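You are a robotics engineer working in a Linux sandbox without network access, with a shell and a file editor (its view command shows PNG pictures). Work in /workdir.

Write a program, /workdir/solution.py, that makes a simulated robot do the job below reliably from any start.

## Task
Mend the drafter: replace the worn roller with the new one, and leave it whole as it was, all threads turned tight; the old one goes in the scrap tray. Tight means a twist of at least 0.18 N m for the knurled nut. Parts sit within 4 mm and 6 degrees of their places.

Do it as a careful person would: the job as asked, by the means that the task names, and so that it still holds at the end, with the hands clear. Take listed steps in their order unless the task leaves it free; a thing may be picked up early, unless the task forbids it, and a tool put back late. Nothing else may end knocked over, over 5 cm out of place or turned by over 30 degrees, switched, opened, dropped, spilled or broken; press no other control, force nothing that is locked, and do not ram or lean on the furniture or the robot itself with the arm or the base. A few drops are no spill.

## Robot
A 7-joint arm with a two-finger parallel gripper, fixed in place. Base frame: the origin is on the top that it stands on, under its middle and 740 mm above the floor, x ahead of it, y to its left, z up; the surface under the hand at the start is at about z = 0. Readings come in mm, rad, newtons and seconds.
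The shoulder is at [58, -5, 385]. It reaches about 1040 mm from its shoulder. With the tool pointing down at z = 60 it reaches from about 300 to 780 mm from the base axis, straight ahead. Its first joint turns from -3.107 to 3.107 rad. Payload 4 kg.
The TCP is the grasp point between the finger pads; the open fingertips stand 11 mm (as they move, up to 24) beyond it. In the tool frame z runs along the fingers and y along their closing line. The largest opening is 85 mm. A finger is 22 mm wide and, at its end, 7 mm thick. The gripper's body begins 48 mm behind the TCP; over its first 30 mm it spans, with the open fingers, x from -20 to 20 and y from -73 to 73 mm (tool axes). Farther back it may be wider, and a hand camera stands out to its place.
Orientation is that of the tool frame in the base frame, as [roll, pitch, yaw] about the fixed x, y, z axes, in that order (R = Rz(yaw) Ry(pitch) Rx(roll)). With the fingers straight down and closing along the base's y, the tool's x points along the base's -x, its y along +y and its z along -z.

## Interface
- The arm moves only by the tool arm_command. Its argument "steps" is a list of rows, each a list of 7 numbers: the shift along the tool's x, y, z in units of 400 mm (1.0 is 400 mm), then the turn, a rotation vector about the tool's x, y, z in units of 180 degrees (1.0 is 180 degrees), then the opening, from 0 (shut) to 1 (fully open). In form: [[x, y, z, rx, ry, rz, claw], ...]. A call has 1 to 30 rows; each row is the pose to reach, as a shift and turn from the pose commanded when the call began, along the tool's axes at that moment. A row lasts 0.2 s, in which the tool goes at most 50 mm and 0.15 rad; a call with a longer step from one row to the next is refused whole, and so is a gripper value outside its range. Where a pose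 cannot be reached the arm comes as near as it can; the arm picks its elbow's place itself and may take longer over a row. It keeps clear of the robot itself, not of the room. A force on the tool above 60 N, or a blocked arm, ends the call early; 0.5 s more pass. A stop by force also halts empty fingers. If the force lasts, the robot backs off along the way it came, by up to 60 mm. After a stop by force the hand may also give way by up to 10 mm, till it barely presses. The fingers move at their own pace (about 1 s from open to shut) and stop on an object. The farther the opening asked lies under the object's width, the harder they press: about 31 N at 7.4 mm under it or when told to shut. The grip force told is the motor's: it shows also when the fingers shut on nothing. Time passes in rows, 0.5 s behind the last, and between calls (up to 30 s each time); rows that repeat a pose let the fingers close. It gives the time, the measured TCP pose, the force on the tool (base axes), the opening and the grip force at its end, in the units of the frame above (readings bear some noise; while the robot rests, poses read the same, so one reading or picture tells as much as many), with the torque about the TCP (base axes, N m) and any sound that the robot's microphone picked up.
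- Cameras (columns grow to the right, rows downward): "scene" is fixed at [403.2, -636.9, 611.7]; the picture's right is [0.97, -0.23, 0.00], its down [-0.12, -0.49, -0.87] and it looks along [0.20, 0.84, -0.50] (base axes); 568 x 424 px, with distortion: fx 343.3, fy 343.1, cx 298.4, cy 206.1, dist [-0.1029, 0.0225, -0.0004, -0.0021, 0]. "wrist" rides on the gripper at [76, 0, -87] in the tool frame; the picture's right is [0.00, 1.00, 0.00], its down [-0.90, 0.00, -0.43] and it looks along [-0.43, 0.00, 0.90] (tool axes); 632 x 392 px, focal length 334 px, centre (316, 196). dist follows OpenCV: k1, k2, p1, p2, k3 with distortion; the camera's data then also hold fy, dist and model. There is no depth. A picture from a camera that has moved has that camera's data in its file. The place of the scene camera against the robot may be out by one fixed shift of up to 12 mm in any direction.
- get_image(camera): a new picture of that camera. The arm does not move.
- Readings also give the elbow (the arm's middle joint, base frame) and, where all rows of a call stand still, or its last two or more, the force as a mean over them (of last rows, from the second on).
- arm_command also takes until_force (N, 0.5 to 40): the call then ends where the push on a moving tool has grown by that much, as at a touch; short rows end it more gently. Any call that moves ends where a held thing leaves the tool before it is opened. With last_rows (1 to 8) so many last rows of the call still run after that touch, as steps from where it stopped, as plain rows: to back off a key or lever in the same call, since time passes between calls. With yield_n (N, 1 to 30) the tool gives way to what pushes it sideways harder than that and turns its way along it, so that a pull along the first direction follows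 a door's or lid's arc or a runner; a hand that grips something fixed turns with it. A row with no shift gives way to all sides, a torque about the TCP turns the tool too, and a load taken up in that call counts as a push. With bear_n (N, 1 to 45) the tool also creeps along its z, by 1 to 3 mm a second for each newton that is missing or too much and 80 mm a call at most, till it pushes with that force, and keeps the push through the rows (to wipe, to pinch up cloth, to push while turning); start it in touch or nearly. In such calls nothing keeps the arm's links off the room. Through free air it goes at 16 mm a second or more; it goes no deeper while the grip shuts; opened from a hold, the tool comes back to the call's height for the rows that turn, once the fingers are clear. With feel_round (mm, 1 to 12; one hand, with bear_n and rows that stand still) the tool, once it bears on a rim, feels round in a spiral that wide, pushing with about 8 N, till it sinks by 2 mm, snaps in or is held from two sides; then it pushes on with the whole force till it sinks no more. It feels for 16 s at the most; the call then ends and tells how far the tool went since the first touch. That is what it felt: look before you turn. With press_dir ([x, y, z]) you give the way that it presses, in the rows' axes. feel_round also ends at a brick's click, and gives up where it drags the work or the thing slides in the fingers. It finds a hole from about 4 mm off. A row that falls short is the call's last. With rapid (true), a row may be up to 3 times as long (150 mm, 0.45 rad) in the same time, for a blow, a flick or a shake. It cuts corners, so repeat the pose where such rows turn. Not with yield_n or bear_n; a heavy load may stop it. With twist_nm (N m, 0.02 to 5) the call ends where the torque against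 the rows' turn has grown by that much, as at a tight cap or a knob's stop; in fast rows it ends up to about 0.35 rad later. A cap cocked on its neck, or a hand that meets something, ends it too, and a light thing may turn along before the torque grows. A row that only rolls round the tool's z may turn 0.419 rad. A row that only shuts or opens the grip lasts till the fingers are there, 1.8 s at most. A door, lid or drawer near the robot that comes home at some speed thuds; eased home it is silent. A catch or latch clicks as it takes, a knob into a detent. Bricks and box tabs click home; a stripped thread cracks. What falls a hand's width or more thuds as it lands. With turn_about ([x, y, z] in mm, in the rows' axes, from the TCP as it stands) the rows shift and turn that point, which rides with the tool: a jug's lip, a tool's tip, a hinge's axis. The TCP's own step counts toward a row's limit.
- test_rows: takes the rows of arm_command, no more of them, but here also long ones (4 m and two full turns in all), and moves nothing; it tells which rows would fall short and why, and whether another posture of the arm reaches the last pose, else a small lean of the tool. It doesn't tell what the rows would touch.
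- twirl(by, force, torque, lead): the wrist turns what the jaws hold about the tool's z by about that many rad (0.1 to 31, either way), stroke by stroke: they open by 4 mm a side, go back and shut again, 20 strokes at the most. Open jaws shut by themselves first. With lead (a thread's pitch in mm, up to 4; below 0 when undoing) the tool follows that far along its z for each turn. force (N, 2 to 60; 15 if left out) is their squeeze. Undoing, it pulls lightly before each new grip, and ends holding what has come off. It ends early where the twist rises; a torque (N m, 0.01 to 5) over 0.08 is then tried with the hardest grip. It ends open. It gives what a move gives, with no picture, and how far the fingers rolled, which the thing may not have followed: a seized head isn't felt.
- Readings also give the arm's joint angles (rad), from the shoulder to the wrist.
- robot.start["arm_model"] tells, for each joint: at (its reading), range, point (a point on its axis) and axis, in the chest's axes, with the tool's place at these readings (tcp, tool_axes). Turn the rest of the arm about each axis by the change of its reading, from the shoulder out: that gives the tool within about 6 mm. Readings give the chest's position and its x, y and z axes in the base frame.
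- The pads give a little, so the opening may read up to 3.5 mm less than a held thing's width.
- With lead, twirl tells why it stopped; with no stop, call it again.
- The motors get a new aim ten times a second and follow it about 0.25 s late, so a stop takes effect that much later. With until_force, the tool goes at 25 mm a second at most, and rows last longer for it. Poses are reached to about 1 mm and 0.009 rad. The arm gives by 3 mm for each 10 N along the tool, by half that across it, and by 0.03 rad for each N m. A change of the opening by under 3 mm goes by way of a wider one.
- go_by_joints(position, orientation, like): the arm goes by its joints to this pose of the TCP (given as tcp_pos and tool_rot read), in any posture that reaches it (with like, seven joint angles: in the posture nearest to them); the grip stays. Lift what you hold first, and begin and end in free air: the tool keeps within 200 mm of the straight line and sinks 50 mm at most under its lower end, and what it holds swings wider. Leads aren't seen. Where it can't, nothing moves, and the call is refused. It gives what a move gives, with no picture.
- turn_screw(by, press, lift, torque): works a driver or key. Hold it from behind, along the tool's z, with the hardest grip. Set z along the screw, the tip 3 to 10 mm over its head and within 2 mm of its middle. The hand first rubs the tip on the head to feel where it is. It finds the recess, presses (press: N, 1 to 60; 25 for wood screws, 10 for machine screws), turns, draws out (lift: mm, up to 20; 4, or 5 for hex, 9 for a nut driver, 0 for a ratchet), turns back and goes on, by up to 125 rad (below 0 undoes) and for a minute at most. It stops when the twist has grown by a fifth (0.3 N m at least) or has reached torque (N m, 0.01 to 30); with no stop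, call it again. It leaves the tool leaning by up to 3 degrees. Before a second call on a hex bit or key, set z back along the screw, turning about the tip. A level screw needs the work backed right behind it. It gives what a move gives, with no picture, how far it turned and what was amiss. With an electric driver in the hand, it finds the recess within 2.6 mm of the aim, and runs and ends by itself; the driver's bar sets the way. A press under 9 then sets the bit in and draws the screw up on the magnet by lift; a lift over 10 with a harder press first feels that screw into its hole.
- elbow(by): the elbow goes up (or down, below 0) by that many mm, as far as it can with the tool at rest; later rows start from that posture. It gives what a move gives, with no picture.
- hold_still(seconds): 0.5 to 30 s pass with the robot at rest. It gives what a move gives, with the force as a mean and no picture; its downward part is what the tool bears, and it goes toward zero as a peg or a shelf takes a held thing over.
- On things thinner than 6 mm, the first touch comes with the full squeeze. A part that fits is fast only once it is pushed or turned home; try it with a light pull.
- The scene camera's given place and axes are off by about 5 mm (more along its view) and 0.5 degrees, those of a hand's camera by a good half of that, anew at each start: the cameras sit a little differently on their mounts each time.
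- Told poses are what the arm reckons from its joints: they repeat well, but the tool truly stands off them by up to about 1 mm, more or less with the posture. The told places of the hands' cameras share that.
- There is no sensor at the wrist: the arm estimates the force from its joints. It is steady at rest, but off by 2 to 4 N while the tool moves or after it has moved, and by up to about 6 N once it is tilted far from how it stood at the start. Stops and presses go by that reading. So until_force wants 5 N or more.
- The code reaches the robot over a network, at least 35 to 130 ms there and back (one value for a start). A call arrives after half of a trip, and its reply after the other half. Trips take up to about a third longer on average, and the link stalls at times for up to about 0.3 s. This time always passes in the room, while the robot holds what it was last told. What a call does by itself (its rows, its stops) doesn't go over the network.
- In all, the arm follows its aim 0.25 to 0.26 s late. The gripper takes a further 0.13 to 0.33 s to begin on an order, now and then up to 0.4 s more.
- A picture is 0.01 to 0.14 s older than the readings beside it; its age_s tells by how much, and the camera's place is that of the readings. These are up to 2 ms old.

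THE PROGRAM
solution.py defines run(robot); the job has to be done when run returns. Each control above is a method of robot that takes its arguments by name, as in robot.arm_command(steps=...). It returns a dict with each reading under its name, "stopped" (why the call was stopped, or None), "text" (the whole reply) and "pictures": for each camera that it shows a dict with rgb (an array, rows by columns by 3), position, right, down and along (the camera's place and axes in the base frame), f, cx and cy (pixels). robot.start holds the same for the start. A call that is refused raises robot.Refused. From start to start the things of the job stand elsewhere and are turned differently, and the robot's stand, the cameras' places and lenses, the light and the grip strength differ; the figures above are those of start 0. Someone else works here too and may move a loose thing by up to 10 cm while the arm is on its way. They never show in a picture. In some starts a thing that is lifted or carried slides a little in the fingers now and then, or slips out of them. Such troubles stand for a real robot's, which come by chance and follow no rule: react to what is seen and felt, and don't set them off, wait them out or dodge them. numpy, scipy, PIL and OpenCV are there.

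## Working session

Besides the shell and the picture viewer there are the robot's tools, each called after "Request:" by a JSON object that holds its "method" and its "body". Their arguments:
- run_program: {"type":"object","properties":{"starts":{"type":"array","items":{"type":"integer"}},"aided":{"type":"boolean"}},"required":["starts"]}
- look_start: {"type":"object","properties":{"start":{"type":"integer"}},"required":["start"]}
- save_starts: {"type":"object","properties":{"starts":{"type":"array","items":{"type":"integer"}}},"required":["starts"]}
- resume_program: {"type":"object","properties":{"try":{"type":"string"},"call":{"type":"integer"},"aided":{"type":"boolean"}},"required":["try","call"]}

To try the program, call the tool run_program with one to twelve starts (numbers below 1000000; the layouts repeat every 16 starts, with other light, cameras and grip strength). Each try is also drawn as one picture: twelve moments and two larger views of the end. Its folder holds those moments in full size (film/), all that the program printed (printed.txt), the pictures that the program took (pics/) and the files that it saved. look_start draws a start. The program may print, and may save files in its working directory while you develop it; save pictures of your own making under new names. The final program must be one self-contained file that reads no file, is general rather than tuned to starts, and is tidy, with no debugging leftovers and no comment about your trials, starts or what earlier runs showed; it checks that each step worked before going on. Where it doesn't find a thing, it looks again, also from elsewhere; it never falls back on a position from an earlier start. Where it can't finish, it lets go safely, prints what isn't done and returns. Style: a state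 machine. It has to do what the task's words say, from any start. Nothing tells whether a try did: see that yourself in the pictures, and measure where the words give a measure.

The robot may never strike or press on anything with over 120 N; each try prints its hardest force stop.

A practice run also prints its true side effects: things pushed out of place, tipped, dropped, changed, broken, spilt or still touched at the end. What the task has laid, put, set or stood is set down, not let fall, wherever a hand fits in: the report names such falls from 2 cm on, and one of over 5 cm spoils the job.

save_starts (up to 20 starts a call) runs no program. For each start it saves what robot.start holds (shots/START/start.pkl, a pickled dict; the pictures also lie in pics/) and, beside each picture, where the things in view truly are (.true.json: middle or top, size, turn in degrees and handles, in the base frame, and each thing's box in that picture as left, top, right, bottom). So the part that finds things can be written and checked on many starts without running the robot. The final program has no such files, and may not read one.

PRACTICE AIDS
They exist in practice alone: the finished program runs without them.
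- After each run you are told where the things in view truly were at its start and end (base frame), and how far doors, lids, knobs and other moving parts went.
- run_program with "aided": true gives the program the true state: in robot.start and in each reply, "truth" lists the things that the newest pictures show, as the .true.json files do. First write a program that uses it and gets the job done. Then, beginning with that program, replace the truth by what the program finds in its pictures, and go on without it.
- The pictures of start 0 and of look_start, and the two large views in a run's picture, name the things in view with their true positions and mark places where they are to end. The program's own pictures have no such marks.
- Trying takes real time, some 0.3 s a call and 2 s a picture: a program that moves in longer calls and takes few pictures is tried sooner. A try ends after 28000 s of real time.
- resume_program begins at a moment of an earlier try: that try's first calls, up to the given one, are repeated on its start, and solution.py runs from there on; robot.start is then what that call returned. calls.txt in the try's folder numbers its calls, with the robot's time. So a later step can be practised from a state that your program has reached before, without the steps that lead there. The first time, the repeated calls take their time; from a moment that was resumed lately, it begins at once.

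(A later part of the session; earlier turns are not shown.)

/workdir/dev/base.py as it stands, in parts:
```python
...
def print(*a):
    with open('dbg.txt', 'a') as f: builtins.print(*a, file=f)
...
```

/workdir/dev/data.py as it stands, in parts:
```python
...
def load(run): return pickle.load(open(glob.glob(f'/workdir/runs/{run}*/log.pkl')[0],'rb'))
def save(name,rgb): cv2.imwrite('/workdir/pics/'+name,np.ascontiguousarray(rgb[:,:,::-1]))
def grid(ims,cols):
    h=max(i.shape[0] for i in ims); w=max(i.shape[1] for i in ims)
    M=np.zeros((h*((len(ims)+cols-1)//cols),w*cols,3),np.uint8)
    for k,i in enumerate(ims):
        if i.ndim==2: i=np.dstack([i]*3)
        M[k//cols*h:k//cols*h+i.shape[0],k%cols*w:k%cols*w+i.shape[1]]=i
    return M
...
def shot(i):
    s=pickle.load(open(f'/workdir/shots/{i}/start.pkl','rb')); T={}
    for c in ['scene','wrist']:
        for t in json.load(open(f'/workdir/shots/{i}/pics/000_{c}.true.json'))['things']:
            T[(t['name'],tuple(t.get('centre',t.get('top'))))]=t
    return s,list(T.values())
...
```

```bash
cd /workdir; cut -c1-700 runs/011_start0/dbg.txt | head -16; grep -h "^\[" runs/011*/dbg.txt | sed -n '2~3p'; grep -l "stopped in\|short" runs/011*/dbg.txt | wc -l;  grep -h "^go.*stop" runs/011*/dbg.txt
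```

```text
0cut: runs/011_start0/dbg.txt: No such file or directory
grep: runs/011*/dbg.txt: No such file or directory
grep: runs/011*/dbg.txt: No such file or directory
grep: runs/011*/dbg.txt: No such file or directory
```

```bash
cd /workdir && ls && ls -d runs/* | tail -15 && cat runs/013_start0/dbg.txt | cut -c1-600 | head -80
```

```text
dev
pics
runs
shots
solution.py
src
start0
runs/008_start0
runs/009_start0
runs/010_start0
runs/013_start0
runs/013_start1
runs/013_start14
runs/013_start20
runs/013_start22
runs/013_start23
runs/013_start25
runs/013_start27
runs/013_start28
runs/013_start31
runs/013_start5
runs/013_start8
go 1.3 [440.4, 132.6, 389.7] [-0. -0.] 3.142 F [-0.1, -0.1, 0.0] M -0.04 w 85.1 0.0 q7 2.419  
go 3.9 [476.2, 140.3, 389.6] [ 0.004 -0.001] 1.896 F [-0.1, 0.2, 0.1] M -0.06 w 85.1 0.1 q7 1.318  
[-0.15, 0.419, -0.707, 1.489, 0.276, 1.339, 1.318]
go 7.1 [476.5, 140.2, 390.1] [0.004 0.   ] 0.327 F [-0.5, -0.1, 0.0] M -0.07 w 85.1 0.1 q7 -0.108  
[0.073, 0.354, -0.351, 1.499, 0.12, 1.309, -0.108]
go 10.3 [476.1, 140.3, 390.1] [0.002 0.   ] -1.244 F [0.3, 0.5, 0.2] M 0.04 w 85.1 0.1 q7 -1.576  
[0.298, 0.328, -0.033, 1.511, 0.01, 1.299, -1.576]
0.2232799530029297 {'stopped': None, 'text': 'every row is in reach', 'every row is in reach': '', 'pictures': {}}
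0.8608975410461426 {'stopped': None, 'text': 'would fall short: row 1, 2 (row 1: joint 4 at its end (1 is at the shoulder); short by 88.0 mm and 0.314 rad; no clear posture reaches the last pose from here; it does with the tool turned by [0.175, -0.489, 0.0] rad about the base axes)', 'would fall short': 'row 1, 2 (row 1: joint 4 at its end (1 is at the shoulder); short by 88.0 mm and 0.314 rad; no clear posture reaches the last pose from here; it does with the tool turned by [0.175, -0.489, 0.0] rad about the base axes)', 'pictures': {}}
0.623842716217041 {'stopped': None, 'text': 'would fall short: row 1, 2 (row 1: joint 4 at its end (1 is at the shoulder); short by 28.0 mm and 0.14 rad; no clear posture reaches the last pose from here; it does with the tool turned by [-0.227, 0.122, 0.0] rad about the base axes)', 'would fall short': 'row 1, 2 (row 1: joint 4 at its end (1 is at the shoulder); short by 28.0 mm and 0.14 rad; no clear posture reaches the last pose from here; it does with the tool turned by [-0.227, 0.122, 0.0] rad about the base axes)', 'pictures': {}}
go 13.2 [524.8, 149.0, 213.1] [-0.002  0.001] -2.302 F [0.4, -0.6, 0.3] M -0.03 w 85.1 0.1 q7 -2.491  
go 14.2 [524.8, 149.0, 213.0] [-0.002  0.001] -2.302 F [-0.2, -0.5, 0.4] M -0.15 w 85.1 0.0 q7 -2.491  
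go 17.2 [543.0, 150.2, 213.0] [-0.006 -0.   ] -0.733 F [-0.2, -0.5, 0.4] M -0.13 w 85.1 0.1 q7 -1.189  
go 18.2 [543.0, 150.2, 213.2] [-0.005 -0.   ] -0.736 F [0.0, -0.2, 0.3] M -0.14 w 85.1 0.1 q7 -1.19  
go 21.3 [542.0, 168.5, 212.3] [-0.004  0.002] 0.836 F [-0.4, 0.2, 1.0] M -0.01 w 85.1 0.0 q7 0.068  
go 22.4 [541.9, 168.3, 213.3] [-0.004  0.   ] 0.837 F [0.2, 0.3, 1.1] M -0.05 w 85.1 0.0 q7 0.072  
go 25.3 [523.5, 168.2, 213.2] [ 0.002 -0.004] 2.416 F [-0.4, -0.1, 1.2] M -0.02 w 85.1 0.1 q7 1.393  
go 26.4 [523.6, 167.8, 213.0] [ 0.002 -0.005] 2.41 F [-0.1, -0.3, 0.8] M -0.05 w 85.1 0.1 q7 1.389  
go 28.2 [596.2, 229.4, 140.3] [-0.002 -0.004] 1.974 F [-0.6, -0.4, 0.8] M -0.04 w 85.1 0.1 q7 1.04  
go 33.0 [596.0, 228.4, 140.1] [ 0.004 -0.   ] -0.88 F [0.1, -0.9, 0.6] M -0.02 w 85.1 0.0 q7 -1.417  
go 34.2 [596.2, 229.1, 139.9] [ 0.004 -0.002] -1.164 F [0.0, -1.0, 0.2] M -0.05 w 85.1 0.1 q7 -1.649  
```

```bash
cd /workdir && cat src/10_geometry.py src/30_view.py && cat dev/data.py dev/dims.py
```

```text
import cv2
import numpy as np
from scipy.spatial.transform import Rotation

# ---------------------------------------------------------------- geometry
# Lengths are in mm. A pose is a 4 x 4 matrix; a part's x runs along its length.

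UP = np.array([0.0, 0.0, 1.0])


def wrap(angle):
    return (angle + np.pi) % (2 * np.pi) - np.pi


def unit(angle):
    return np.array([np.cos(angle), np.sin(angle), 0.0])


def pose(shift=(0, 0, 0), turn=(0, 0, 0)):
    T = np.eye(4)
    T[:3, :3] = Rotation.from_rotvec(np.array(turn, float)).as_matrix()
    T[:3, 3] = shift
    return T


def level(place, yaw):
    return pose(place, (0, 0, yaw))


def inv(T):
    return np.linalg.inv(T)


def apply(T, points):
    return np.asarray(points, float) @ T[:3, :3].T + T[:3, 3]


def turn_of(T):
    return Rotation.from_matrix(T[:3, :3]).as_rotvec()


def yaw_of(T):
    return np.arctan2(T[1, 0], T[0, 0])


def flat_gap(a, b):
    return np.hypot(a[0] - b[0], a[1] - b[1])


def box(x, y, z):
    return np.array([[a, b, c] for a in x for b in y for c in z], float)


def cylinder(radius, ends, axis):
    t = np.linspace(0, 2 * np.pi, 40, endpoint=False)
    rims = [np.c_[np.full(len(t), end), radius * np.cos(t), radius * np.sin(t)] for end in ends]
    return np.roll(np.vstack(rims), axis, axis=1)


# ---------------------------------------------------------------- pictures

# Hue of each material against the bench top: (log red/green, log blue/green), tolerance.
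HUES = {
    "teal": ((-0.75, 0.04), (0.45, 0.35)),
    "orange": ((0.75, -0.17), (0.38, 0.26)),
    "red": ((0.90, 0.00), (0.38, 0.22)),
    "gold": ((0.20, -0.75), (0.26, 0.48)),
    "brown": ((0.42, -0.38), (0.20, 0.28)),
}
# Mix of red, green and blue that drops most at the rim of each material.
CONTRASTS = {
    "teal": (-1.0, 0.5, 0.5),
    "orange": (1.0, -1.0, 0.0),
    "red": (1.0, -1.0, 0.0),
    "gold": (0.0, 1.0, -1.0),
    "brown": (0.3, 0.7, -1.0),
    "dark": (-0.6, 0.0, -0.2),
}


def bench_colour(rgb):
    """The commonest greyish colour of a picture, which is that of the bench top."""
    pixels = cv2.blur(rgb, (5, 5))[::4, ::4].reshape(-1, 3).astype(float) + 4
    hue = np.log(pixels[:, [0, 2]] / pixels[:, [1]])
    keep = (pixels[:, 1] > 65) & (pixels.max(1) < 235) & (np.abs(hue - (0.02, -0.11)) < 0.16).all(1)
    if keep.sum() < 100:
        return np.array([122.0, 120.0, 108.0])
    for reach in (0.08, 0.05, 0.04):
        near = keep & (np.abs(hue - np.median(hue[keep], axis=0)) < reach).all(1)
        keep = near if near.sum() > 50 else keep
    return np.median(pixels[keep], axis=0)


def camera_pose(picture):
    T = pose(picture["position"])
    axes = np.array([picture["right"], picture["down"], picture["along"]], float).T
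    T[:3, :3] = Rotation.from_matrix(axes).as_matrix()
    return T


class View:
    """One picture, white-balanced on the bench top, with its camera."""

    def __init__(self, picture, grey=None):
        rgb = picture["rgb"]
        grey = bench_colour(rgb) if grey is None else grey
        self.rgb = (rgb.astype(np.float32) + 4) * (grey.mean() / grey).astype(np.float32)
        self.size = np.array(rgb.shape[1::-1])
        self.camera = camera_pose(picture)
        self.focal = np.array([picture["f"], picture.get("fy") or picture["f"]])
        self.centre = np.array([picture["cx"], picture["cy"]])
        self.dist = picture.get("dist")
        self.clear = np.ones(rgb.shape[:2], np.uint8)
        log = np.log(cv2.GaussianBlur(self.rgb, (0, 0), 0.8))
        self.hue = log[..., [0, 2]] - log[..., [1]]
        self.light = log.mean(axis=2)
        self.maps = {}

    def pixels(self, local):
        """Pixels of points given in the camera's frame."""
        xy = local[:, :2] / np.maximum(local[:, 2:], 5.0)
        if self.dist is not None:
            r2 = np.minimum((xy ** 2).sum(1, keepdims=True), 2.0)
            xy = xy * (1 + self.dist[0] * r2 + self.dist[1] * r2 ** 2)
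        return xy * self.focal + self.centre

    def project(self, points):
        return self.pixels(apply(inv(self.camera), points))

    def paint(self, image, solids, value):
        for solid in solids:
            hull = cv2.convexHull(np.round(self.project(solid)).astype(np.int32))
            cv2.fillConvexPoly(image, hull, value)

    def hide(self, solids, margin=3):
        """Marks what these solids (base frame) cover as not to be trusted."""
        cover = np.zeros_like(self.clear)
        self.paint(cover, solids, 1)
        self.clear &= 1 - cv2.dilate(cover, np.ones((2 * margin + 1,) * 2, np.uint8))

    def likeness(self, colour):
        """From 0 to 1, how much each pixel has the material's hue."""
        if colour not in self.maps:
            middle, tolerance = np.array(HUES[colour], np.float32)
            off = np.linalg.norm((self.hue - middle) / tolerance, axis=2)
            self.maps[colour] = np.clip(2.5 * (1.2 - off), 0, 1)
        return self.maps[colour]

    def contrast(self, colour):
        key = colour, "contrast"
        if key not in self.maps:
            mix = self.rgb @ np.array(CONTRASTS[colour], np.float32)
            self.maps[key] = cv2.GaussianBlur(mix, (0, 0), 0.8)
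        return self.maps[key]


def sample(image, uv):
    uv = np.asarray(uv, np.float32)
    grid = uv if uv.ndim == 3 else uv[:, None]
    values = cv2.remap(image, grid[..., 0], grid[..., 1], cv2.INTER_LINEAR)
    return values if uv.ndim == 3 else values[:, 0]


# ---------------------------------------------------------------- fitting a model to pictures

def outline(view, T, model):
    """Points on the visible outline of each solid: (colour, model points, outward normals)."""
    clear = view.clear.copy()
    for solid in reversed(model):
        uv = view.project(apply(T, solid.points))
        ring = cv2.convexHull(uv.astype(np.float32), returnPoints=False)[:, 0]
        if solid.colour and len(ring) > 2:
            ring = np.append(ring, ring[0])
            sides = np.diff(uv[ring], axis=0)
            arc = np.r_[0, np.cumsum(np.linalg.norm(sides, axis=1) + 1e-9)]
            at = np.arange(1.0, arc[-1], np.clip(arc[-1] / 80, 2.0, 8.0))[:2000]
            k = np.searchsorted(arc, at) - 1
            share = ((at - arc[k]) / (arc[k + 1] - arc[k]))[:, None]
            points = solid.points[ring[k]] * (1 - share) + solid.points[ring[k + 1]] * share
            normals = sides[k, ::-1] * (1, -1) / (arc[k + 1] - arc[k])[:, None]
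            if len(at):
                here = view.project(apply(T, points))
                seen = (sample(clear, here) > 0) & (here > 3).all(1) & (here < view.size - 4).all(1)
                seen &= (points - solid.points.mean(0)) @ T[2, :3] > solid.above
                if seen.any():
                    yield solid.colour, points[seen], normals[seen] * (-1 if solid.hollow else 1)
        if not solid.hollow:
            hull = cv2.convexHull(np.round(uv).astype(np.int32))
            cv2.fillConvexPoly(clear, hull, 0)
            cv2.polylines(clear, [hull], True, 0, 5)


def find_rim(view, colour, uv, normals, reach):
    """How far along each normal the material ends (px), and whether it clearly does."""
    steps = np.arange(-reach - 1.5, reach + 1.6, 0.5)
    by_hue = reach > 4 and colour in HUES
    image = view.likeness(colour) if by_hue else view.contrast(colour)
    rays = uv[:, None] + steps[None, :, None] * normals[:, None]
    profile = sample(image, np.clip(rays, 0, view.size - 1))
    drop = profile[:, :-4] - profile[:, 4:]
    steps = steps[2:-2]
    best = np.argmax(drop * (1 - 0.4 * np.abs(steps) / reach), axis=1)
    rows = np.arange(len(uv))
    for _ in range(2):
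        best = np.clip(best, 1, len(steps) - 2)
        best += np.argmax([drop[rows, best + d] for d in (-1, 0, 1)], axis=0) - 1
    inner = np.clip(best, 1, len(steps) - 2)
    before, peak, after = (drop[rows, inner + d] for d in (-1, 0, 1))
    offset = steps[inner] + 0.25 * (before - after) / np.minimum(before - 2 * peak + after, -1e-6)
    return offset, (best == inner) & (peak > (0.25 if by_hue else 6.0))


class Fit:
    """The pose T at which a model's outline lies best on the rims in some views.

    spread tells how far T may lie from the guess, as shifts (mm) and turns (rad) in its own
    axes. With mount_spread, the camera's error on its mount is found as well. quality is the
    share of the visible outline that lies on a rim.
    """

    def __init__(self, views, model, guess, spread, reach=12, mount_spread=(1e-6,) * 6):
        scale = np.r_[spread, mount_spread].astype(float)
        x = np.zeros(12)
        self.quality = 0.0
        for r in [r for r in (24, 24, 12, 12, 6, 6) if r <= reach] + [3, 3, 2, 2]:
            self.T, self.mount = guess @ pose(x[:3], x[3:6]), pose(x[6:9], x[9:])
            slopes, offsets, total = self.measure(views, model, r)
            if len(offsets) < 12:
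                self.quality = 0.0
                return
            slopes, step = slopes * scale, np.zeros(12)
            for cut in (r, r / 2, r / 3, r / 4):
                weight = 1 / (1 + ((offsets - slopes @ step) / cut) ** 2) ** 2 / max(1.0, r / 3) ** 2
                weighted = slopes.T * weight
                step = np.linalg.solve(weighted @ slopes + np.eye(12), weighted @ offsets - x / scale)
            x += step * scale
            self.quality = np.sum(np.abs(offsets - slopes @ step) < 1.0) / total
        self.T, self.mount = guess @ pose(x[:3], x[3:6]), pose(x[6:9], x[9:])

    def measure(self, views, model, reach):
        slopes, offsets, total = [np.zeros((0, 12))], [np.zeros(0)], 0
        for view in views:
            to_camera = inv(view.camera @ self.mount) @ self.T
            for colour, points, normals in outline(view, view.camera @ to_camera, model):
                local = apply(to_camera, points)
                offset, good = find_rim(view, colour, view.pixels(local), normals, reach)
                slope = normals * view.focal / local[:, 2:]
                slope = np.c_[slope, -(slope * local[:, :2]).sum(1) / local[:, 2]]
                own = slope @ to_camera[:3, :3]
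                slopes.append(np.c_[own, np.cross(points, own), -slope, -np.cross(local, slope)][good])
                offsets.append(offset[good])
                total += len(points)
        return np.vstack(slopes), np.concatenate(offsets), total

import pickle,glob,numpy as np,cv2
def load(run): return pickle.load(open(glob.glob(f'/workdir/runs/{run}*/log.pkl')[0],'rb'))
def save(name,rgb): cv2.imwrite('/workdir/pics/'+name,np.ascontiguousarray(rgb[:,:,::-1]))
def grid(ims,cols):
    h=max(i.shape[0] for i in ims); w=max(i.shape[1] for i in ims)
    M=np.zeros((h*((len(ims)+cols-1)//cols),w*cols,3),np.uint8)
    for k,i in enumerate(ims):
        if i.ndim==2: i=np.dstack([i]*3)
        M[k//cols*h:k//cols*h+i.shape[0],k%cols*w:k%cols*w+i.shape[1]]=i
    return M
import json
def shot(i):
    s=pickle.load(open(f'/workdir/shots/{i}/start.pkl','rb')); T={}
    for c in ['scene','wrist']:
        for t in json.load(open(f'/workdir/shots/{i}/pics/000_{c}.true.json'))['things']:
            T[(t['name'],tuple(t.get('centre',t.get('top'))))]=t
    return s,list(T.values())
def thing(T,name,loose=False):
    for t in T:
        if t['name']==name and (not loose or t['centre'][2]<50): return t
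import sys; sys.path.insert(0,'dev')
from data import *
from collections import namedtuple
exec(open('src/10_geometry.py').read()); exec(open('src/30_view.py').read())
Solid=namedtuple('Solid','points colour above hollow',defaults=(None,-99,False))
from scipy.optimize import least_squares
np.set_printoptions(precision=2,suppress=True,linewidth=150)
def tool(st):
    T=pose(st['tcp_pos']); T[:3,:3]=Rotation.from_euler('xyz',st['tool_rot']).as_matrix(); return T
def fingers(w):
    tip=24.2-13.2*(w/85)**2.7; out=[]
    for s in (-1,1):
        out+=[box((-11,11),(s*w/2,s*(w/2+8)),(tip-38,tip)), np.vstack([box((-14,14),(s*(w/2+2),s*(w/2+16)),(tip-30,tip-45)),box((-20,20),(s*10,s*73),(-48,-60))])]
    return out
def mk(e):
    v=View(e['pic']); T=tool(e['state']); v.hide([apply(T,f) for f in fingers(e['state']['grip_width'])]); return v
P0=dict(pl=114.3,pw=74.5,pt=11,wl=75,wi=57,wo=67,wt=73,ci=22.3,co=53.8,cr=13.9,cz=62.3,cp=50,bl=107.8,bw=13,b0=78.5,b1=90,nr=14.5,n0=105.5,n1=106,np=94,wr=13.3)
def model(p):
    m=[Solid(box((-p['pl'],p['pl']),(-p['pw'],p['pw']),(0,p['pt'])),'dark',0)]
    m+=[Solid(cylinder(8,(8,78),2)+[s*94,0,0]) for s in (-1,1)]
    m+=[Solid(box((-p['wl'],p['wl']),(s*p['wi'],s*(p['wo']+5)),(8,p['wt']))) for s in (-1,1)]
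    mm=[]
    for x in (-1,0,1):
        for s in (-1,1): mm.append(Solid(cylinder(p['cr'] if x else p['wr'],(s*p['ci'],s*p['co']),1)+[x*p['cp'],0,p['cz']],'teal' if x else 'brown',-6))
    mm.append(Solid(box((-p['bl'],p['bl']),(-p['bw'],p['bw']),(p['b0'],p['b1'])),'orange'))
    mm+=[Solid(cylinder(p['nr'],(90,p['n1']),2)+[s*p['np'],0,0],'gold',7) for s in (-1,1)]
    return m,mm
def draw(v,T,ms,z=1,mount=np.eye(4)):
    im=cv2.resize(np.clip(v.rgb,0,255).astype(np.uint8),None,fx=z,fy=z,interpolation=cv2.INTER_CUBIC)
    T=v.camera@inv(v.camera@mount)@T
    for m in ms:
      for col,pts,n in outline(v,T,m):
        uv=v.project(apply(T,pts)); off,g=find_rim(v,col,uv,n,2)
        for q,o,gg in zip(uv,off,g): cv2.circle(im,tuple(np.round((q+.5)*z-.5).astype(int)),1 if z>1 else 0,(255,255,255) if gg and abs(o)<1 else (255,0,255),-1)
    return im
if __name__=='__main__':
  ims=[]
  for r in ['007_start2','007_start3','007_start10','007_start13']:
    L=load(r); st=thing(L[0]['truth'],'drafter stand'); G=level([*st['centre'][:2],0],np.radians(st['yaw']))
    V=[mk(e) for e in L[2:7]]
    m,mm=model(P0)
    f=Fit(V,m+mm,G,(5,5,1,.003,.003,.05),12,(3,3,3,.006,.006,.006))
    print(r,f.quality,(inv(G)@f.T)[:3,3],np.degrees(turn_of(inv(G)@f.T)),f.mount[:3,3],np.degrees(turn_of(f.mount)))
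    obs=[]
    for v in V:
        T=v.camera@inv(v.camera@f.mount)@f.T; full=m+mm
        for k,s in enumerate(full):
            if not s.colour: continue
            sub=[t._replace(colour=t.colour if j==k else None) for j,t in enumerate(full)]
            for col,pts,n in outline(v,T,sub):
                uv=v.project(apply(T,pts)); off,g=find_rim(v,col,uv,n,4); obs.append((v,k,(uv+n*off[:,None])[g]))
    keys=['pl','pw','pt','ci','co','cr','cz','cp','bl','bw','b0','b1','nr','wr']
    def res(x):
        p=dict(P0); p.update(zip(keys,x[12:])); full=sum(model(p),[]); out=[]
        for v,k,q in obs:
            uv=v.pixels(apply(inv(v.camera@f.mount@pose(x[6:9],x[9:12]/100))@f.T@pose(x[:3],x[3:6]/100),full[k].points))
            h=uv[cv2.convexHull(uv.astype(np.float32),returnPoints=False)[:,0]]; d=np.roll(h,-1,0)-h; nn=d[:,::-1]*(1,-1)/np.linalg.norm(d,axis=1)[:,None]
            out.append((q@nn.T-(h*nn).sum(1)).max(1))
        return np.r_[np.concatenate(out),x[:12]*.3]
    s=least_squares(res,np.r_[np.zeros(12),[P0[k] for k in keys]],loss='cauchy',f_scale=.4,max_nfev=25)
    print(s.x[:12],' '.join(f'{k}={v:.2f}' for k,v in zip(keys,s.x[12:])),np.median(abs(s.fun)))
    ims+=[draw(v,f.T,[m+mm],2,f.mount)[:640,200:1100] for v in V[1:3]] if r in('007_start2','007_start13') else []
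```

```bash
cd /workdir && cat dev/base.py && cat solution.py | tail -80
```

```text
import numpy as np, cv2, pickle, time
from scipy.spatial.transform import Rotation as Rot

def rpy(v): return Rot.from_euler('xyz', v).as_matrix()
def down(yaw):
    """tool down; tool -x along heading yaw"""
    c, s = np.cos(yaw), np.sin(yaw)
    return np.array([[-c, -s, 0], [-s, c, 0], [0, 0, -1.]])
def Rv(v): return Rot.from_rotvec(v).as_matrix()
CAM = np.array([76, 0, -87.])
class Arm:
    def __init__(s, robot):
        s.r = robot; s.last = robot.start; s.claw = min(1, robot.start['grip_width']/85); s.log=[]
    @property
    def p(s): return np.array(s.last['tcp_pos'], float)
    @property
    def R(s): return rpy(s.last['tool_rot'])
    def rows(s, p, R, claw, step=45, turn=0.14, hold=0):
        d = s.R.T @ (np.array(p, float) - s.p); w = Rot.from_matrix(s.R.T @ R).as_rotvec()
        n = max(1, int(np.ceil(np.linalg.norm(d)/step)), int(np.ceil(np.linalg.norm(w)/turn)))
        rows = [list(d*k/n/400) + list(w*k/n/np.pi) + [claw] for k in range(1, n+1)]
        return [[float(x) for x in r] for r in rows + [rows[-1]]*hold]
    def move(s, p=None, R=None, claw=None, step=45, turn=0.14, hold=0, **kw):
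        if p is None: p = s.p
        if R is None: R = s.R
        if claw is not None: s.claw = claw
        while True:
            rows = s.rows(p, R, s.claw, step, turn, hold)
            s.last = s.r.arm_command(steps=rows[:30], **kw)
            s.say('move')
            if len(rows) <= 30 or s.last['stopped']: break
        return s.last
    def call(s, name, **kw):
        s.last = getattr(s.r, name)(**kw); print(name, kw, '\n', s.last['text']); return s.last
    def say(s, tag):
        l = s.last
        print(tag, l['t'], l['tcp_pos'], l['tool_rot'], 'F', l['wrist_force'], 'M', l['moment'], 'w', l['grip_width'], l['grip_force'], l['stopped'], 'q', l['joint angles'], list(l.get('pictures', {})))
    def pic(s, tag=None, cam='wrist'):
        r = s.r.get_image(camera=cam)
        s.log.append(dict(tag=tag, pic=r['pictures'][cam], state={k: v for k, v in s.last.items() if k != 'pictures'}, truth=r.get('truth')))
        return r
    def dump(s): pickle.dump(s.log, open('log.pkl', 'wb'))
    def look(s, target, yaw, dist, tilt=0):
        R = down(yaw) @ Rv([0, tilt, 0])
        al = R @ np.array([-0.43, 0, 0.903])
        return s.move(np.array(target) - al*dist - R @ CAM, R)
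def find(robot, name):
    return [t for t in robot.start['truth'] if t['name'] == name]

class Kin:
    def __init__(s, start):
        m = start['arm_model']
        C = np.array(start['chest axes']).T; o = np.array(start['chest position'])
        s.at = np.array(m['at']); s.rng = np.array(m['range'])
        s.pt = np.array(m['point']) @ C.T + o; s.ax = np.array(m['axis']) @ C.T
        s.ax /= np.linalg.norm(s.ax, axis=1)[:, None]
        s.p0 = C @ np.array(m['tcp']) + o; s.R0 = Rot.from_matrix(C @ np.array(m['tool_axes']).T).as_matrix()
    def fk(s, q):
        R = np.eye(3); t = np.zeros(3); pts = []; axs = []
        for i in range(7):
            pts.append(R @ s.pt[i] + t); axs.append(R @ s.ax[i])
            Ri = Rv(s.ax[i] * (q[i] - s.at[i]))
            t = t + R @ (s.pt[i] - Ri @ s.pt[i]); R = R @ Ri
        return R @ s.p0 + t, R @ s.R0, np.array(pts), np.array(axs)
    def ik(s, p, R, q7=0):
        az = np.arctan2(p[1] - s.pt[0][1], p[0] - s.pt[0][0])
        q = np.array([az, .6, 0, 1.5, 0, 1.0, 0.])
        h = np.arctan2(-R[1, 0], -R[0, 0])
        q[6] = (h - az + 2*np.pi) % (2*np.pi) - np.pi
        for _ in range(40):
            pp, RR, pts, axs = s.fk(q)
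            e = np.r_[(p - pp)/300, Rot.from_matrix(R @ RR.T).as_rotvec()]
            J = np.vstack([np.cross(axs, pp - pts).T/300, axs.T]); J[:, 2] = 0
            q += np.clip(J.T @ np.linalg.solve(J @ J.T + 1e-3*np.eye(6), e), -.3, .3)
            q = np.clip(q, s.rng[:, 0], s.rng[:, 1])
            if np.abs(e).max() < 1e-4: break
        return q, np.abs(e).max()
def goj(a, p, R):
    q, e = Kin(a.r.start).ik(np.array(p, float), R)
    print('ik', q.round(2), e)
    return a.call('go_by_joints', position=[float(x) for x in p], orientation=[float(x) for x in Rot.from_matrix(R).as_euler('xyz')], like=[float(x) for x in q])
def tr(a, *names):
    r = a.pic()
    for t in r['truth']:
        if t['name'] in names: print('   T', t['name'], t.get('centre', t.get('top')), t['yaw'], t.get('tilt'))

def wrap(a): return (a + np.pi) % (2*np.pi) - np.pi
def azim(p): return np.arctan2(p[1], p[0]-60)
class Arm2(Arm):
    """tracks the commanded pose; heading unwrapped"""
    def __init__(s, robot):
        super().__init__(robot); s.sync()
    def sync(s):
        s.cp, s.cR = s.p, s.R
    def head(s):
        az = azim(s.cp); h = np.arctan2(-s.cR[1,0], -s.cR[0,0])
        return az - np.pi + wrap(h - az + np.pi)
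    def go(s, p=None, h=None, claw=None, step=48, turn=0.145, hold=0, tilt=0, **kw):
        p = s.cp.copy() if p is None else np.array(p, float)
        h0 = s.head()
        if h is None: h = h0
        else: h = azim(p) - np.pi + wrap(h - azim(p) + np.pi)
        if claw is not None: s.claw = claw
        L0 = Rot.from_matrix(down(h0).T @ s.cR).as_rotvec(); L1 = np.array([0, tilt, 0.])
        n = max(1, int(np.ceil(np.linalg.norm(p-s.cp)/step)), int(np.ceil(np.hypot(h-h0, np.linalg.norm(L1-L0))/turn)))
        P = [(s.cp+(p-s.cp)*k/n, down(h0+(h-h0)*k/n) @ Rv(L0+(L1-L0)*k/n)) for k in range(1, n+1)]
        P += [P[-1]]*hold
        size = 20 if abs(h-h0) > 2.9 else 30
        for i in range(0, len(P), size):
            ch = P[i:i+size]
            rows = [[float(x) for x in [*(s.cR.T@(q-s.cp)/400), *(Rot.from_matrix(s.cR.T@R).as_rotvec()/np.pi), s.claw]] for q, R in ch]
            s.last = s.r.arm_command(steps=rows, **kw); s.say('go')
            if s.last['stopped']:
                d = ch[-1][0]-s.cp; L = np.linalg.norm(d)
                if 'until_force' in kw and L > 0: s.cp = s.cp + d/L*((s.p-s.cp)@d/L); s.cR = ch[-1][1]
                else: s.sync()
                break
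            s.cp, s.cR = ch[-1]
        return s.last
    def roll(s, by, dz=0, rate=0.41, pre=None, **kw):
        n = int(np.ceil(abs(by)/rate))
        rows = []
        if pre is not None: s.claw = pre; rows.append([0,0,0,0,0,0,pre])
        rows += [[0,0,float(-dz*k/n/400),0,0,float(by*k/n/np.pi),s.claw] for k in range(1, n+1)]
        s.last = s.r.arm_command(steps=rows, **kw); s.say('roll')
        if s.last['stopped']: s.cR = down(np.arctan2(-s.R[1,0], -s.R[0,0]))
        else: s.cp = s.cp + [0,0,dz]; s.cR = s.cR @ Rv([0,0,by])
        return s.last
    def goj(s, p, h):
        goj(s, p, down(h)); s.cp, s.cR = np.array(p, float), down(h)
    def view(s, target, h, z, ang=0.25):
        """camera at height z sees target ang rad off the vertical"""
        u = np.array([np.cos(h), np.sin(h), 0])
        p = np.array([target[0], target[1], z-87.]) + u*(76 - (z-target[2])*np.tan(ang))
        return s.go(p, h)
import builtins
def print(*a):
    with open('dbg.txt', 'a') as f: builtins.print(*a, file=f)
def _call(s, name, **kw):
    s.last = getattr(s.r, name)(**kw); s.say(name + str({k: v for k, v in kw.items() if name != 'go_by_joints'}))
    print('    ', {k: v for k, v in s.last.items() if k not in ('text','t','tcp_pos','tool_rot','wrist_force','moment','grip_width','grip_force','joint angles','elbow','chest position','chest axes','truth','pictures','stopped')}); return s.last
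Arm.call = _call
def _say(s, tag):
    l = s.last
    print(tag, l['t'], l['tcp_pos'], np.round(Rot.from_matrix(down(np.arctan2(-s.R[1,0], -s.R[0,0])).T@s.R).as_rotvec()[:2],3), l['tool_rot'][2], 'F', l['wrist_force'], 'M', l['moment'][2], 'w', l['grip_width'], l['grip_force'], 'q7', l['joint angles'][6], (l['stopped'] or '')[:150], l.get('sound') or '')
Arm.say = _say
    def sync(s):
        s.cp, s.cR = s.p, s.R
    def head(s):
        az = azim(s.cp); h = np.arctan2(-s.cR[1,0], -s.cR[0,0])
        return az - np.pi + wrap(h - az + np.pi)
    def go(s, p=None, h=None, claw=None, step=48, turn=0.145, hold=0, tilt=0, **kw):
        p = s.cp.copy() if p is None else np.array(p, float)
        h0 = s.head()
        if h is None: h = h0
        else: h = azim(p) - np.pi + wrap(h - azim(p) + np.pi)
        if claw is not None: s.claw = claw
        L0 = Rot.from_matrix(down(h0).T @ s.cR).as_rotvec(); L1 = np.array([0, tilt, 0.])
        n = max(1, int(np.ceil(np.linalg.norm(p-s.cp)/step)), int(np.ceil(np.hypot(h-h0, np.linalg.norm(L1-L0))/turn)))
        P = [(s.cp+(p-s.cp)*k/n, down(h0+(h-h0)*k/n) @ Rv(L0+(L1-L0)*k/n)) for k in range(1, n+1)]
        P += [P[-1]]*hold
        size = 20 if abs(h-h0) > 2.9 else 30
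        for i in range(0, len(P), size):
            ch = P[i:i+size]
            rows = [[float(x) for x in [*(s.cR.T@(q-s.cp)/400), *(Rot.from_matrix(s.cR.T@R).as_rotvec()/np.pi), s.claw]] for q, R in ch]
            s.last = s.r.arm_command(steps=rows, **kw); s.say('go')
            if s.last['stopped']:
                d = ch[-1][0]-s.cp; L = np.linalg.norm(d)
                if 'until_force' in kw and L > 0: s.cp = s.cp + d/L*((s.p-s.cp)@d/L); s.cR = ch[-1][1]
                else: s.sync()
                break
            s.cp, s.cR = ch[-1]
        return s.last
    def roll(s, by, dz=0, rate=0.41, pre=None, **kw):
        n = int(np.ceil(abs(by)/rate))
        rows = []
        if pre is not None: s.claw = pre; rows.append([0,0,0,0,0,0,pre])
        rows += [[0,0,float(-dz*k/n/400),0,0,float(by*k/n/np.pi),s.claw] for k in range(1, n+1)]
        s.last = s.r.arm_command(steps=rows, **kw); s.say('roll')
        if s.last['stopped']: s.cR = down(np.arctan2(-s.R[1,0], -s.R[0,0]))
        else: s.cp = s.cp + [0,0,dz]; s.cR = s.cR @ Rv([0,0,by])
        return s.last
    def goj(s, p, h):
        goj(s, p, down(h)); s.cp, s.cR = np.array(p, float), down(h)
    def view(s, target, h, z, ang=0.25):
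        """camera at height z sees target ang rad off the vertical"""
        u = np.array([np.cos(h), np.sin(h), 0])
        p = np.array([target[0], target[1], z-87.]) + u*(76 - (z-target[2])*np.tan(ang))
        return s.go(p, h)
import builtins
def print(*a):
    with open('dbg.txt', 'a') as f: builtins.print(*a, file=f)
def _call(s, name, **kw):
    s.last = getattr(s.r, name)(**kw); s.say(name + str({k: v for k, v in kw.items() if name != 'go_by_joints'}))
    print('    ', {k: v for k, v in s.last.items() if k not in ('text','t','tcp_pos','tool_rot','wrist_force','moment','grip_width','grip_force','joint angles','elbow','chest position','chest axes','truth','pictures','stopped')}); return s.last
Arm.call = _call
def _say(s, tag):
    l = s.last
    print(tag, l['t'], l['tcp_pos'], np.round(Rot.from_matrix(down(np.arctan2(-s.R[1,0], -s.R[0,0])).T@s.R).as_rotvec()[:2],3), l['tool_rot'][2], 'F', l['wrist_force'], 'M', l['moment'][2], 'w', l['grip_width'], l['grip_force'], 'q7', l['joint angles'][6], (l['stopped'] or '')[:150], l.get('sound') or '')
Arm.say = _say
def run(robot):
    a = Arm2(robot)
    st = find(robot, 'drafter stand')[0]; c = np.array(st['centre']); y = np.radians(st['yaw'])
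    az = azim(c); e = np.array([np.cos(az), np.sin(az), 0])
    a.go([*a.p[:2], 390])
    m = c - 60*e; m[2] = 390
    s = 1 if a.last['joint angles'][6] > 0 else -1
    a.go(m, az-np.pi+s*np.pi/2, hold=1); a.pic('survey'); print(a.last['joint angles'])
    a.go(m, az-np.pi, hold=1); a.pic('survey'); print(a.last['joint angles'])
    a.go(m, az-np.pi-s*np.pi/2, hold=1); a.pic('survey'); print(a.last['joint angles'])
    a.pic('scene', 'scene')
    def test(P):
        rows = [[float(x) for x in [*(a.cR.T@(np.array(q)-a.cp)/400), *(Rot.from_matrix(a.cR.T@R).as_rotvec()/np.pi), 0.4]] for q, R in P]
        t=time.time(); r = robot.test_rows(steps=rows); print(time.time()-t, {k:v for k,v in r.items() if k!='truth'})
    R=down(az-np.pi); o=np.array([60,0,0])
    test([(o+e*500+[0,0,150],R),(o+e*500+[0,0,30],R)])
    test([(o+e*800+[0,0,150],R),(o+e*800+[0,0,30],R)])
    test([(o+e*200+[0,0,150],R),(o+e*200+[0,0,30],R)])
    hs = sorted([wrap(y+k*np.pi/2-az+np.pi) for k in range(4)], reverse=s<0)
    for q in hs:
        if abs(q) > 2.7: q = np.sign(q)*2.7
        a.view([c[0], c[1], 90], az-np.pi+q, 300, 0.40); a.go(hold=1); a.pic('cal')
    n = c+94*np.array([np.cos(y), np.sin(y), 0])
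    for q in ((1.57,-1.57) if s>0 else (-1.57,1.57)):
        a.go([n[0], n[1], 140], azim(n)-np.pi+q, hold=1); a.pic('near')
    a.dump()
```

```bash
cd /workdir && for d in runs/013_*; do echo $d; grep -v "^go [0-9.]* \[.*q7 [-0-9.]* *$" $d/dbg.txt | cut -c1-110 | grep -v "stopped': None"; done | head -80; python3 -c "
import sys; sys.path.insert(0,'dev')
from data import *
s,T=shot(0)
for t in T: print(t)
print([k for k in s])
print(s['arm_model'])
"
```

```text
runs/013_start0
[-0.15, 0.419, -0.707, 1.489, 0.276, 1.339, 1.318]
[0.073, 0.354, -0.351, 1.499, 0.12, 1.309, -0.108]
[0.298, 0.328, -0.033, 1.511, 0.01, 1.299, -1.576]
runs/013_start1
[-0.572, 0.15, -0.52, 1.775, 0.079, 1.237, 1.487]
[-0.405, 0.134, -0.328, 1.778, 0.049, 1.236, -0.054]
[-0.262, 0.124, -0.159, 1.782, 0.019, 1.237, -1.59]
runs/013_start14
[-0.525, 0.281, -0.775, 1.669, 0.204, 1.272, 1.361]
[-0.291, 0.232, -0.456, 1.674, 0.106, 1.26, -0.11]
[-0.12, 0.209, -0.243, 1.682, 0.054, 1.253, -1.63]
runs/013_start20
[0.016, 0.436, -0.485, 1.405, 0.201, 1.349, 1.398]
[0.23, 0.396, -0.145, 1.415, 0.054, 1.332, -0.047]
[0.445, 0.389, 0.176, 1.424, -0.07, 1.333, -1.506]
runs/013_start22
[0.499, 0.396, 0.34, 1.426, -0.131, 1.339, 1.689]
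[0.721, 0.442, 0.698, 1.431, -0.284, 1.372, 0.262]
[0.92, 0.529, 1.068, 1.447, -0.464, 1.431, -1.143]
runs/013_start23
[-0.148, 0.264, -0.616, 1.66, 0.157, 1.269, 1.408]
[0.061, 0.229, -0.342, 1.667, 0.077, 1.262, -0.079]
[0.248, 0.211, -0.105, 1.674, 0.021, 1.258, -1.588]
runs/013_start25
[-0.124, 0.356, -0.45, 1.511, 0.155, 1.312, 1.426]
[0.091, 0.325, -0.14, 1.522, 0.044, 1.3, -0.038]
[0.305, 0.314, 0.15, 1.532, -0.045, 1.299, -1.524]
runs/013_start27
[0.417, 0.326, 0.276, 1.522, -0.091, 1.304, -1.48]
[0.206, 0.328, -0.021, 1.511, 0.009, 1.304, -0.007]
[-0.01, 0.349, -0.325, 1.504, 0.113, 1.306, 1.468]
runs/013_start28
[2.611, -0.543, 1.986, 1.518, 0.497, 1.41, 1.143]
[2.768, -0.419, 2.327, 1.524, 0.312, 1.335, -0.253]
[2.768, -0.421, 2.325, 1.52, 0.314, 1.337, -1.82]
runs/013_start31
[-0.171, 0.553, -0.716, 1.297, 0.36, 1.421, 1.283]
[0.017, 0.485, -0.356, 1.304, 0.166, 1.382, -0.134]
[0.237, 0.454, 0.007, 1.319, -0.002, 1.365, -1.567]
runs/013_start5
[0.981, 0.611, -0.883, 1.281, 0.461, 1.457, 1.211]
[1.169, 0.515, -0.496, 1.288, 0.241, 1.398, -0.192]
[1.375, 0.469, -0.141, 1.304, 0.065, 1.372, -1.623]
runs/013_start8
[1.121, 0.269, 0.164, 1.597, -0.047, 1.279, 1.628]
[1.314, 0.274, 0.419, 1.607, -0.117, 1.283, 0.124]
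[1.555, 0.311, 0.75, 1.614, -0.218, 1.3, -1.34]
{'name': 'drafter stand', 'centre': [533.0, 159.0, 49.0], 'size': [230.0, 152.0, 97.0], 'yaw': 48.0, 'tilt': 0, 'foot_top_z': [0.0, 97.0], 'box': [243, 64, 428, 243]}
{'name': 'roller', 'centre': [499.0, 122.0, 62.0], 'size': [28.0, 144.0, 28.0], 'yaw': 48.0, 'tilt': 0, 'foot_top_z': [48.0, 76.0], 'box': [273, 106, 352, 191]}
{'name': 'roller', 'centre': [149.0, 231.0, 14.0], 'size': [28.0, 144.0, 28.0], 'yaw': -13.0, 'tilt': 34, 'foot_top_z': [-5.0, 33.0]}
{'name': 'roller', 'centre': [566.0, 196.0, 62.0], 'size': [28.0, 144.0, 28.0], 'yaw': 48.0, 'tilt': 0, 'foot_top_z': [48.0, 76.0], 'box': [329, 158, 408, 233]}
{'name': 'weighting arm', 'centre': [533.0, 159.0, 80.0], 'size': [216.0, 26.0, 20.0], 'yaw': 48.0, 'tilt': 0, 'foot_top_z': [70.0, 90.0], 'box': [266, 116, 406, 230]}
{'name': 'knurled nut', 'centre': [470.0, 89.0, 98.0], 'size': [30.0, 30.0, 16.0], 'yaw': 48.0, 'tilt': 0, 'foot_top_z': [90.0, 106.0], 'box': [267, 122, 294, 150]}
{'name': 'knurled nut', 'centre': [596.0, 229.0, 98.0], 'size': [30.0, 30.0, 16.0], 'yaw': 48.0, 'tilt': 0, 'foot_top_z': [90.0, 106.0], 'box': [382, 219, 406, 243]}
{'name': 'worn roller', 'centre': [533.0, 159.0, 62.0], 'size': [28.0, 144.0, 28.0], 'yaw': 48.0, 'tilt': 0, 'foot_top_z': [48.0, 76.0], 'box': [302, 133, 381, 213]}
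{'name': 'draft scrap', 'top': [766.0, 129.0, 4.0], 'size': [114.0, 194.0], 'yaw': -8.0}
{'name': 'spare roller board', 'centre': [282.0, 145.0, 17.0], 'size': [100.0, 190.0, 33.0], 'yaw': 9.0, 'tilt': 0, 'foot_top_z': [0.0, 33.0], 'box': [255, 0, 345, 17]}
{'name': 'drafter leaflet', 'centre': [527.0, 444.0, 133.0], 'size': [420.0, 193.0, 265.0], 'yaw': -2.0, 'tilt': 0, 'foot_top_z': [0.0, 265.0], 'box': [440, 0, 632, 373]}
['stopped', 'text', 't', 'tcp_pos', 'tool_rot', 'wrist_force', 'moment', 'grip_width', 'grip_force', 'joint angles', 'elbow', 'chest position', 'chest axes', 'pictures', 'arm_model']
{'at': [-0.39951, 0.43267, -1.07006, 1.60239, 0.38816, 1.33849, 2.41868], 'range': [[-3.05433, 3.05433], [-2.19911, 2.19911], [-3.05433, 3.05433], [0.03491, 2.53073], [-3.05433, 3.05433], [-2.04204, 2.04204], [-3.05433, 3.05433]], 'point': [[60.0, 0.0, -128.3], [57.9, -5.0, 0.0], [136.7, -45.1, 191.0], [214.5, -74.7, 384.4], [363.2, 64.2, 338.8], [440.4, 132.5, 314.5], [440.4, 132.6, 147.0]], 'axis': [[0.0, 0.0, 1.0], [0.389, 0.9212, 0.0], [-0.3862, 0.1631, -0.9079], [-0.5469, 0.7521, 0.3678], [-0.7302, -0.6434, 0.2298], [-0.6612, 0.7502, -0.0005], [-0.0007, 0.0001, 1.0]], 'slides': [False, False, False, False, False, False, False], 'tcp': [440.5, 132.6, 5.0], 'tool_axes': [[-1.0, 0.0005, -0.0007], [0.0005, 1.0, -0.0001], [0.0007, -0.0001, -1.0]]}
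```

```bash
cd /workdir && python3 -c "
import sys; sys.path.insert(0,'dev')
from data import *
ims=[]
for r in ['013_start0','013_start20','013_start27','013_start14']:
    L=load(r)
    for e in L[:4]: ims.append(cv2.resize(e['pic']['rgb'],(474,294),interpolation=cv2.INTER_AREA))
save('m_survey.png',grid(ims,4))
"
```

```text
(no output)
```

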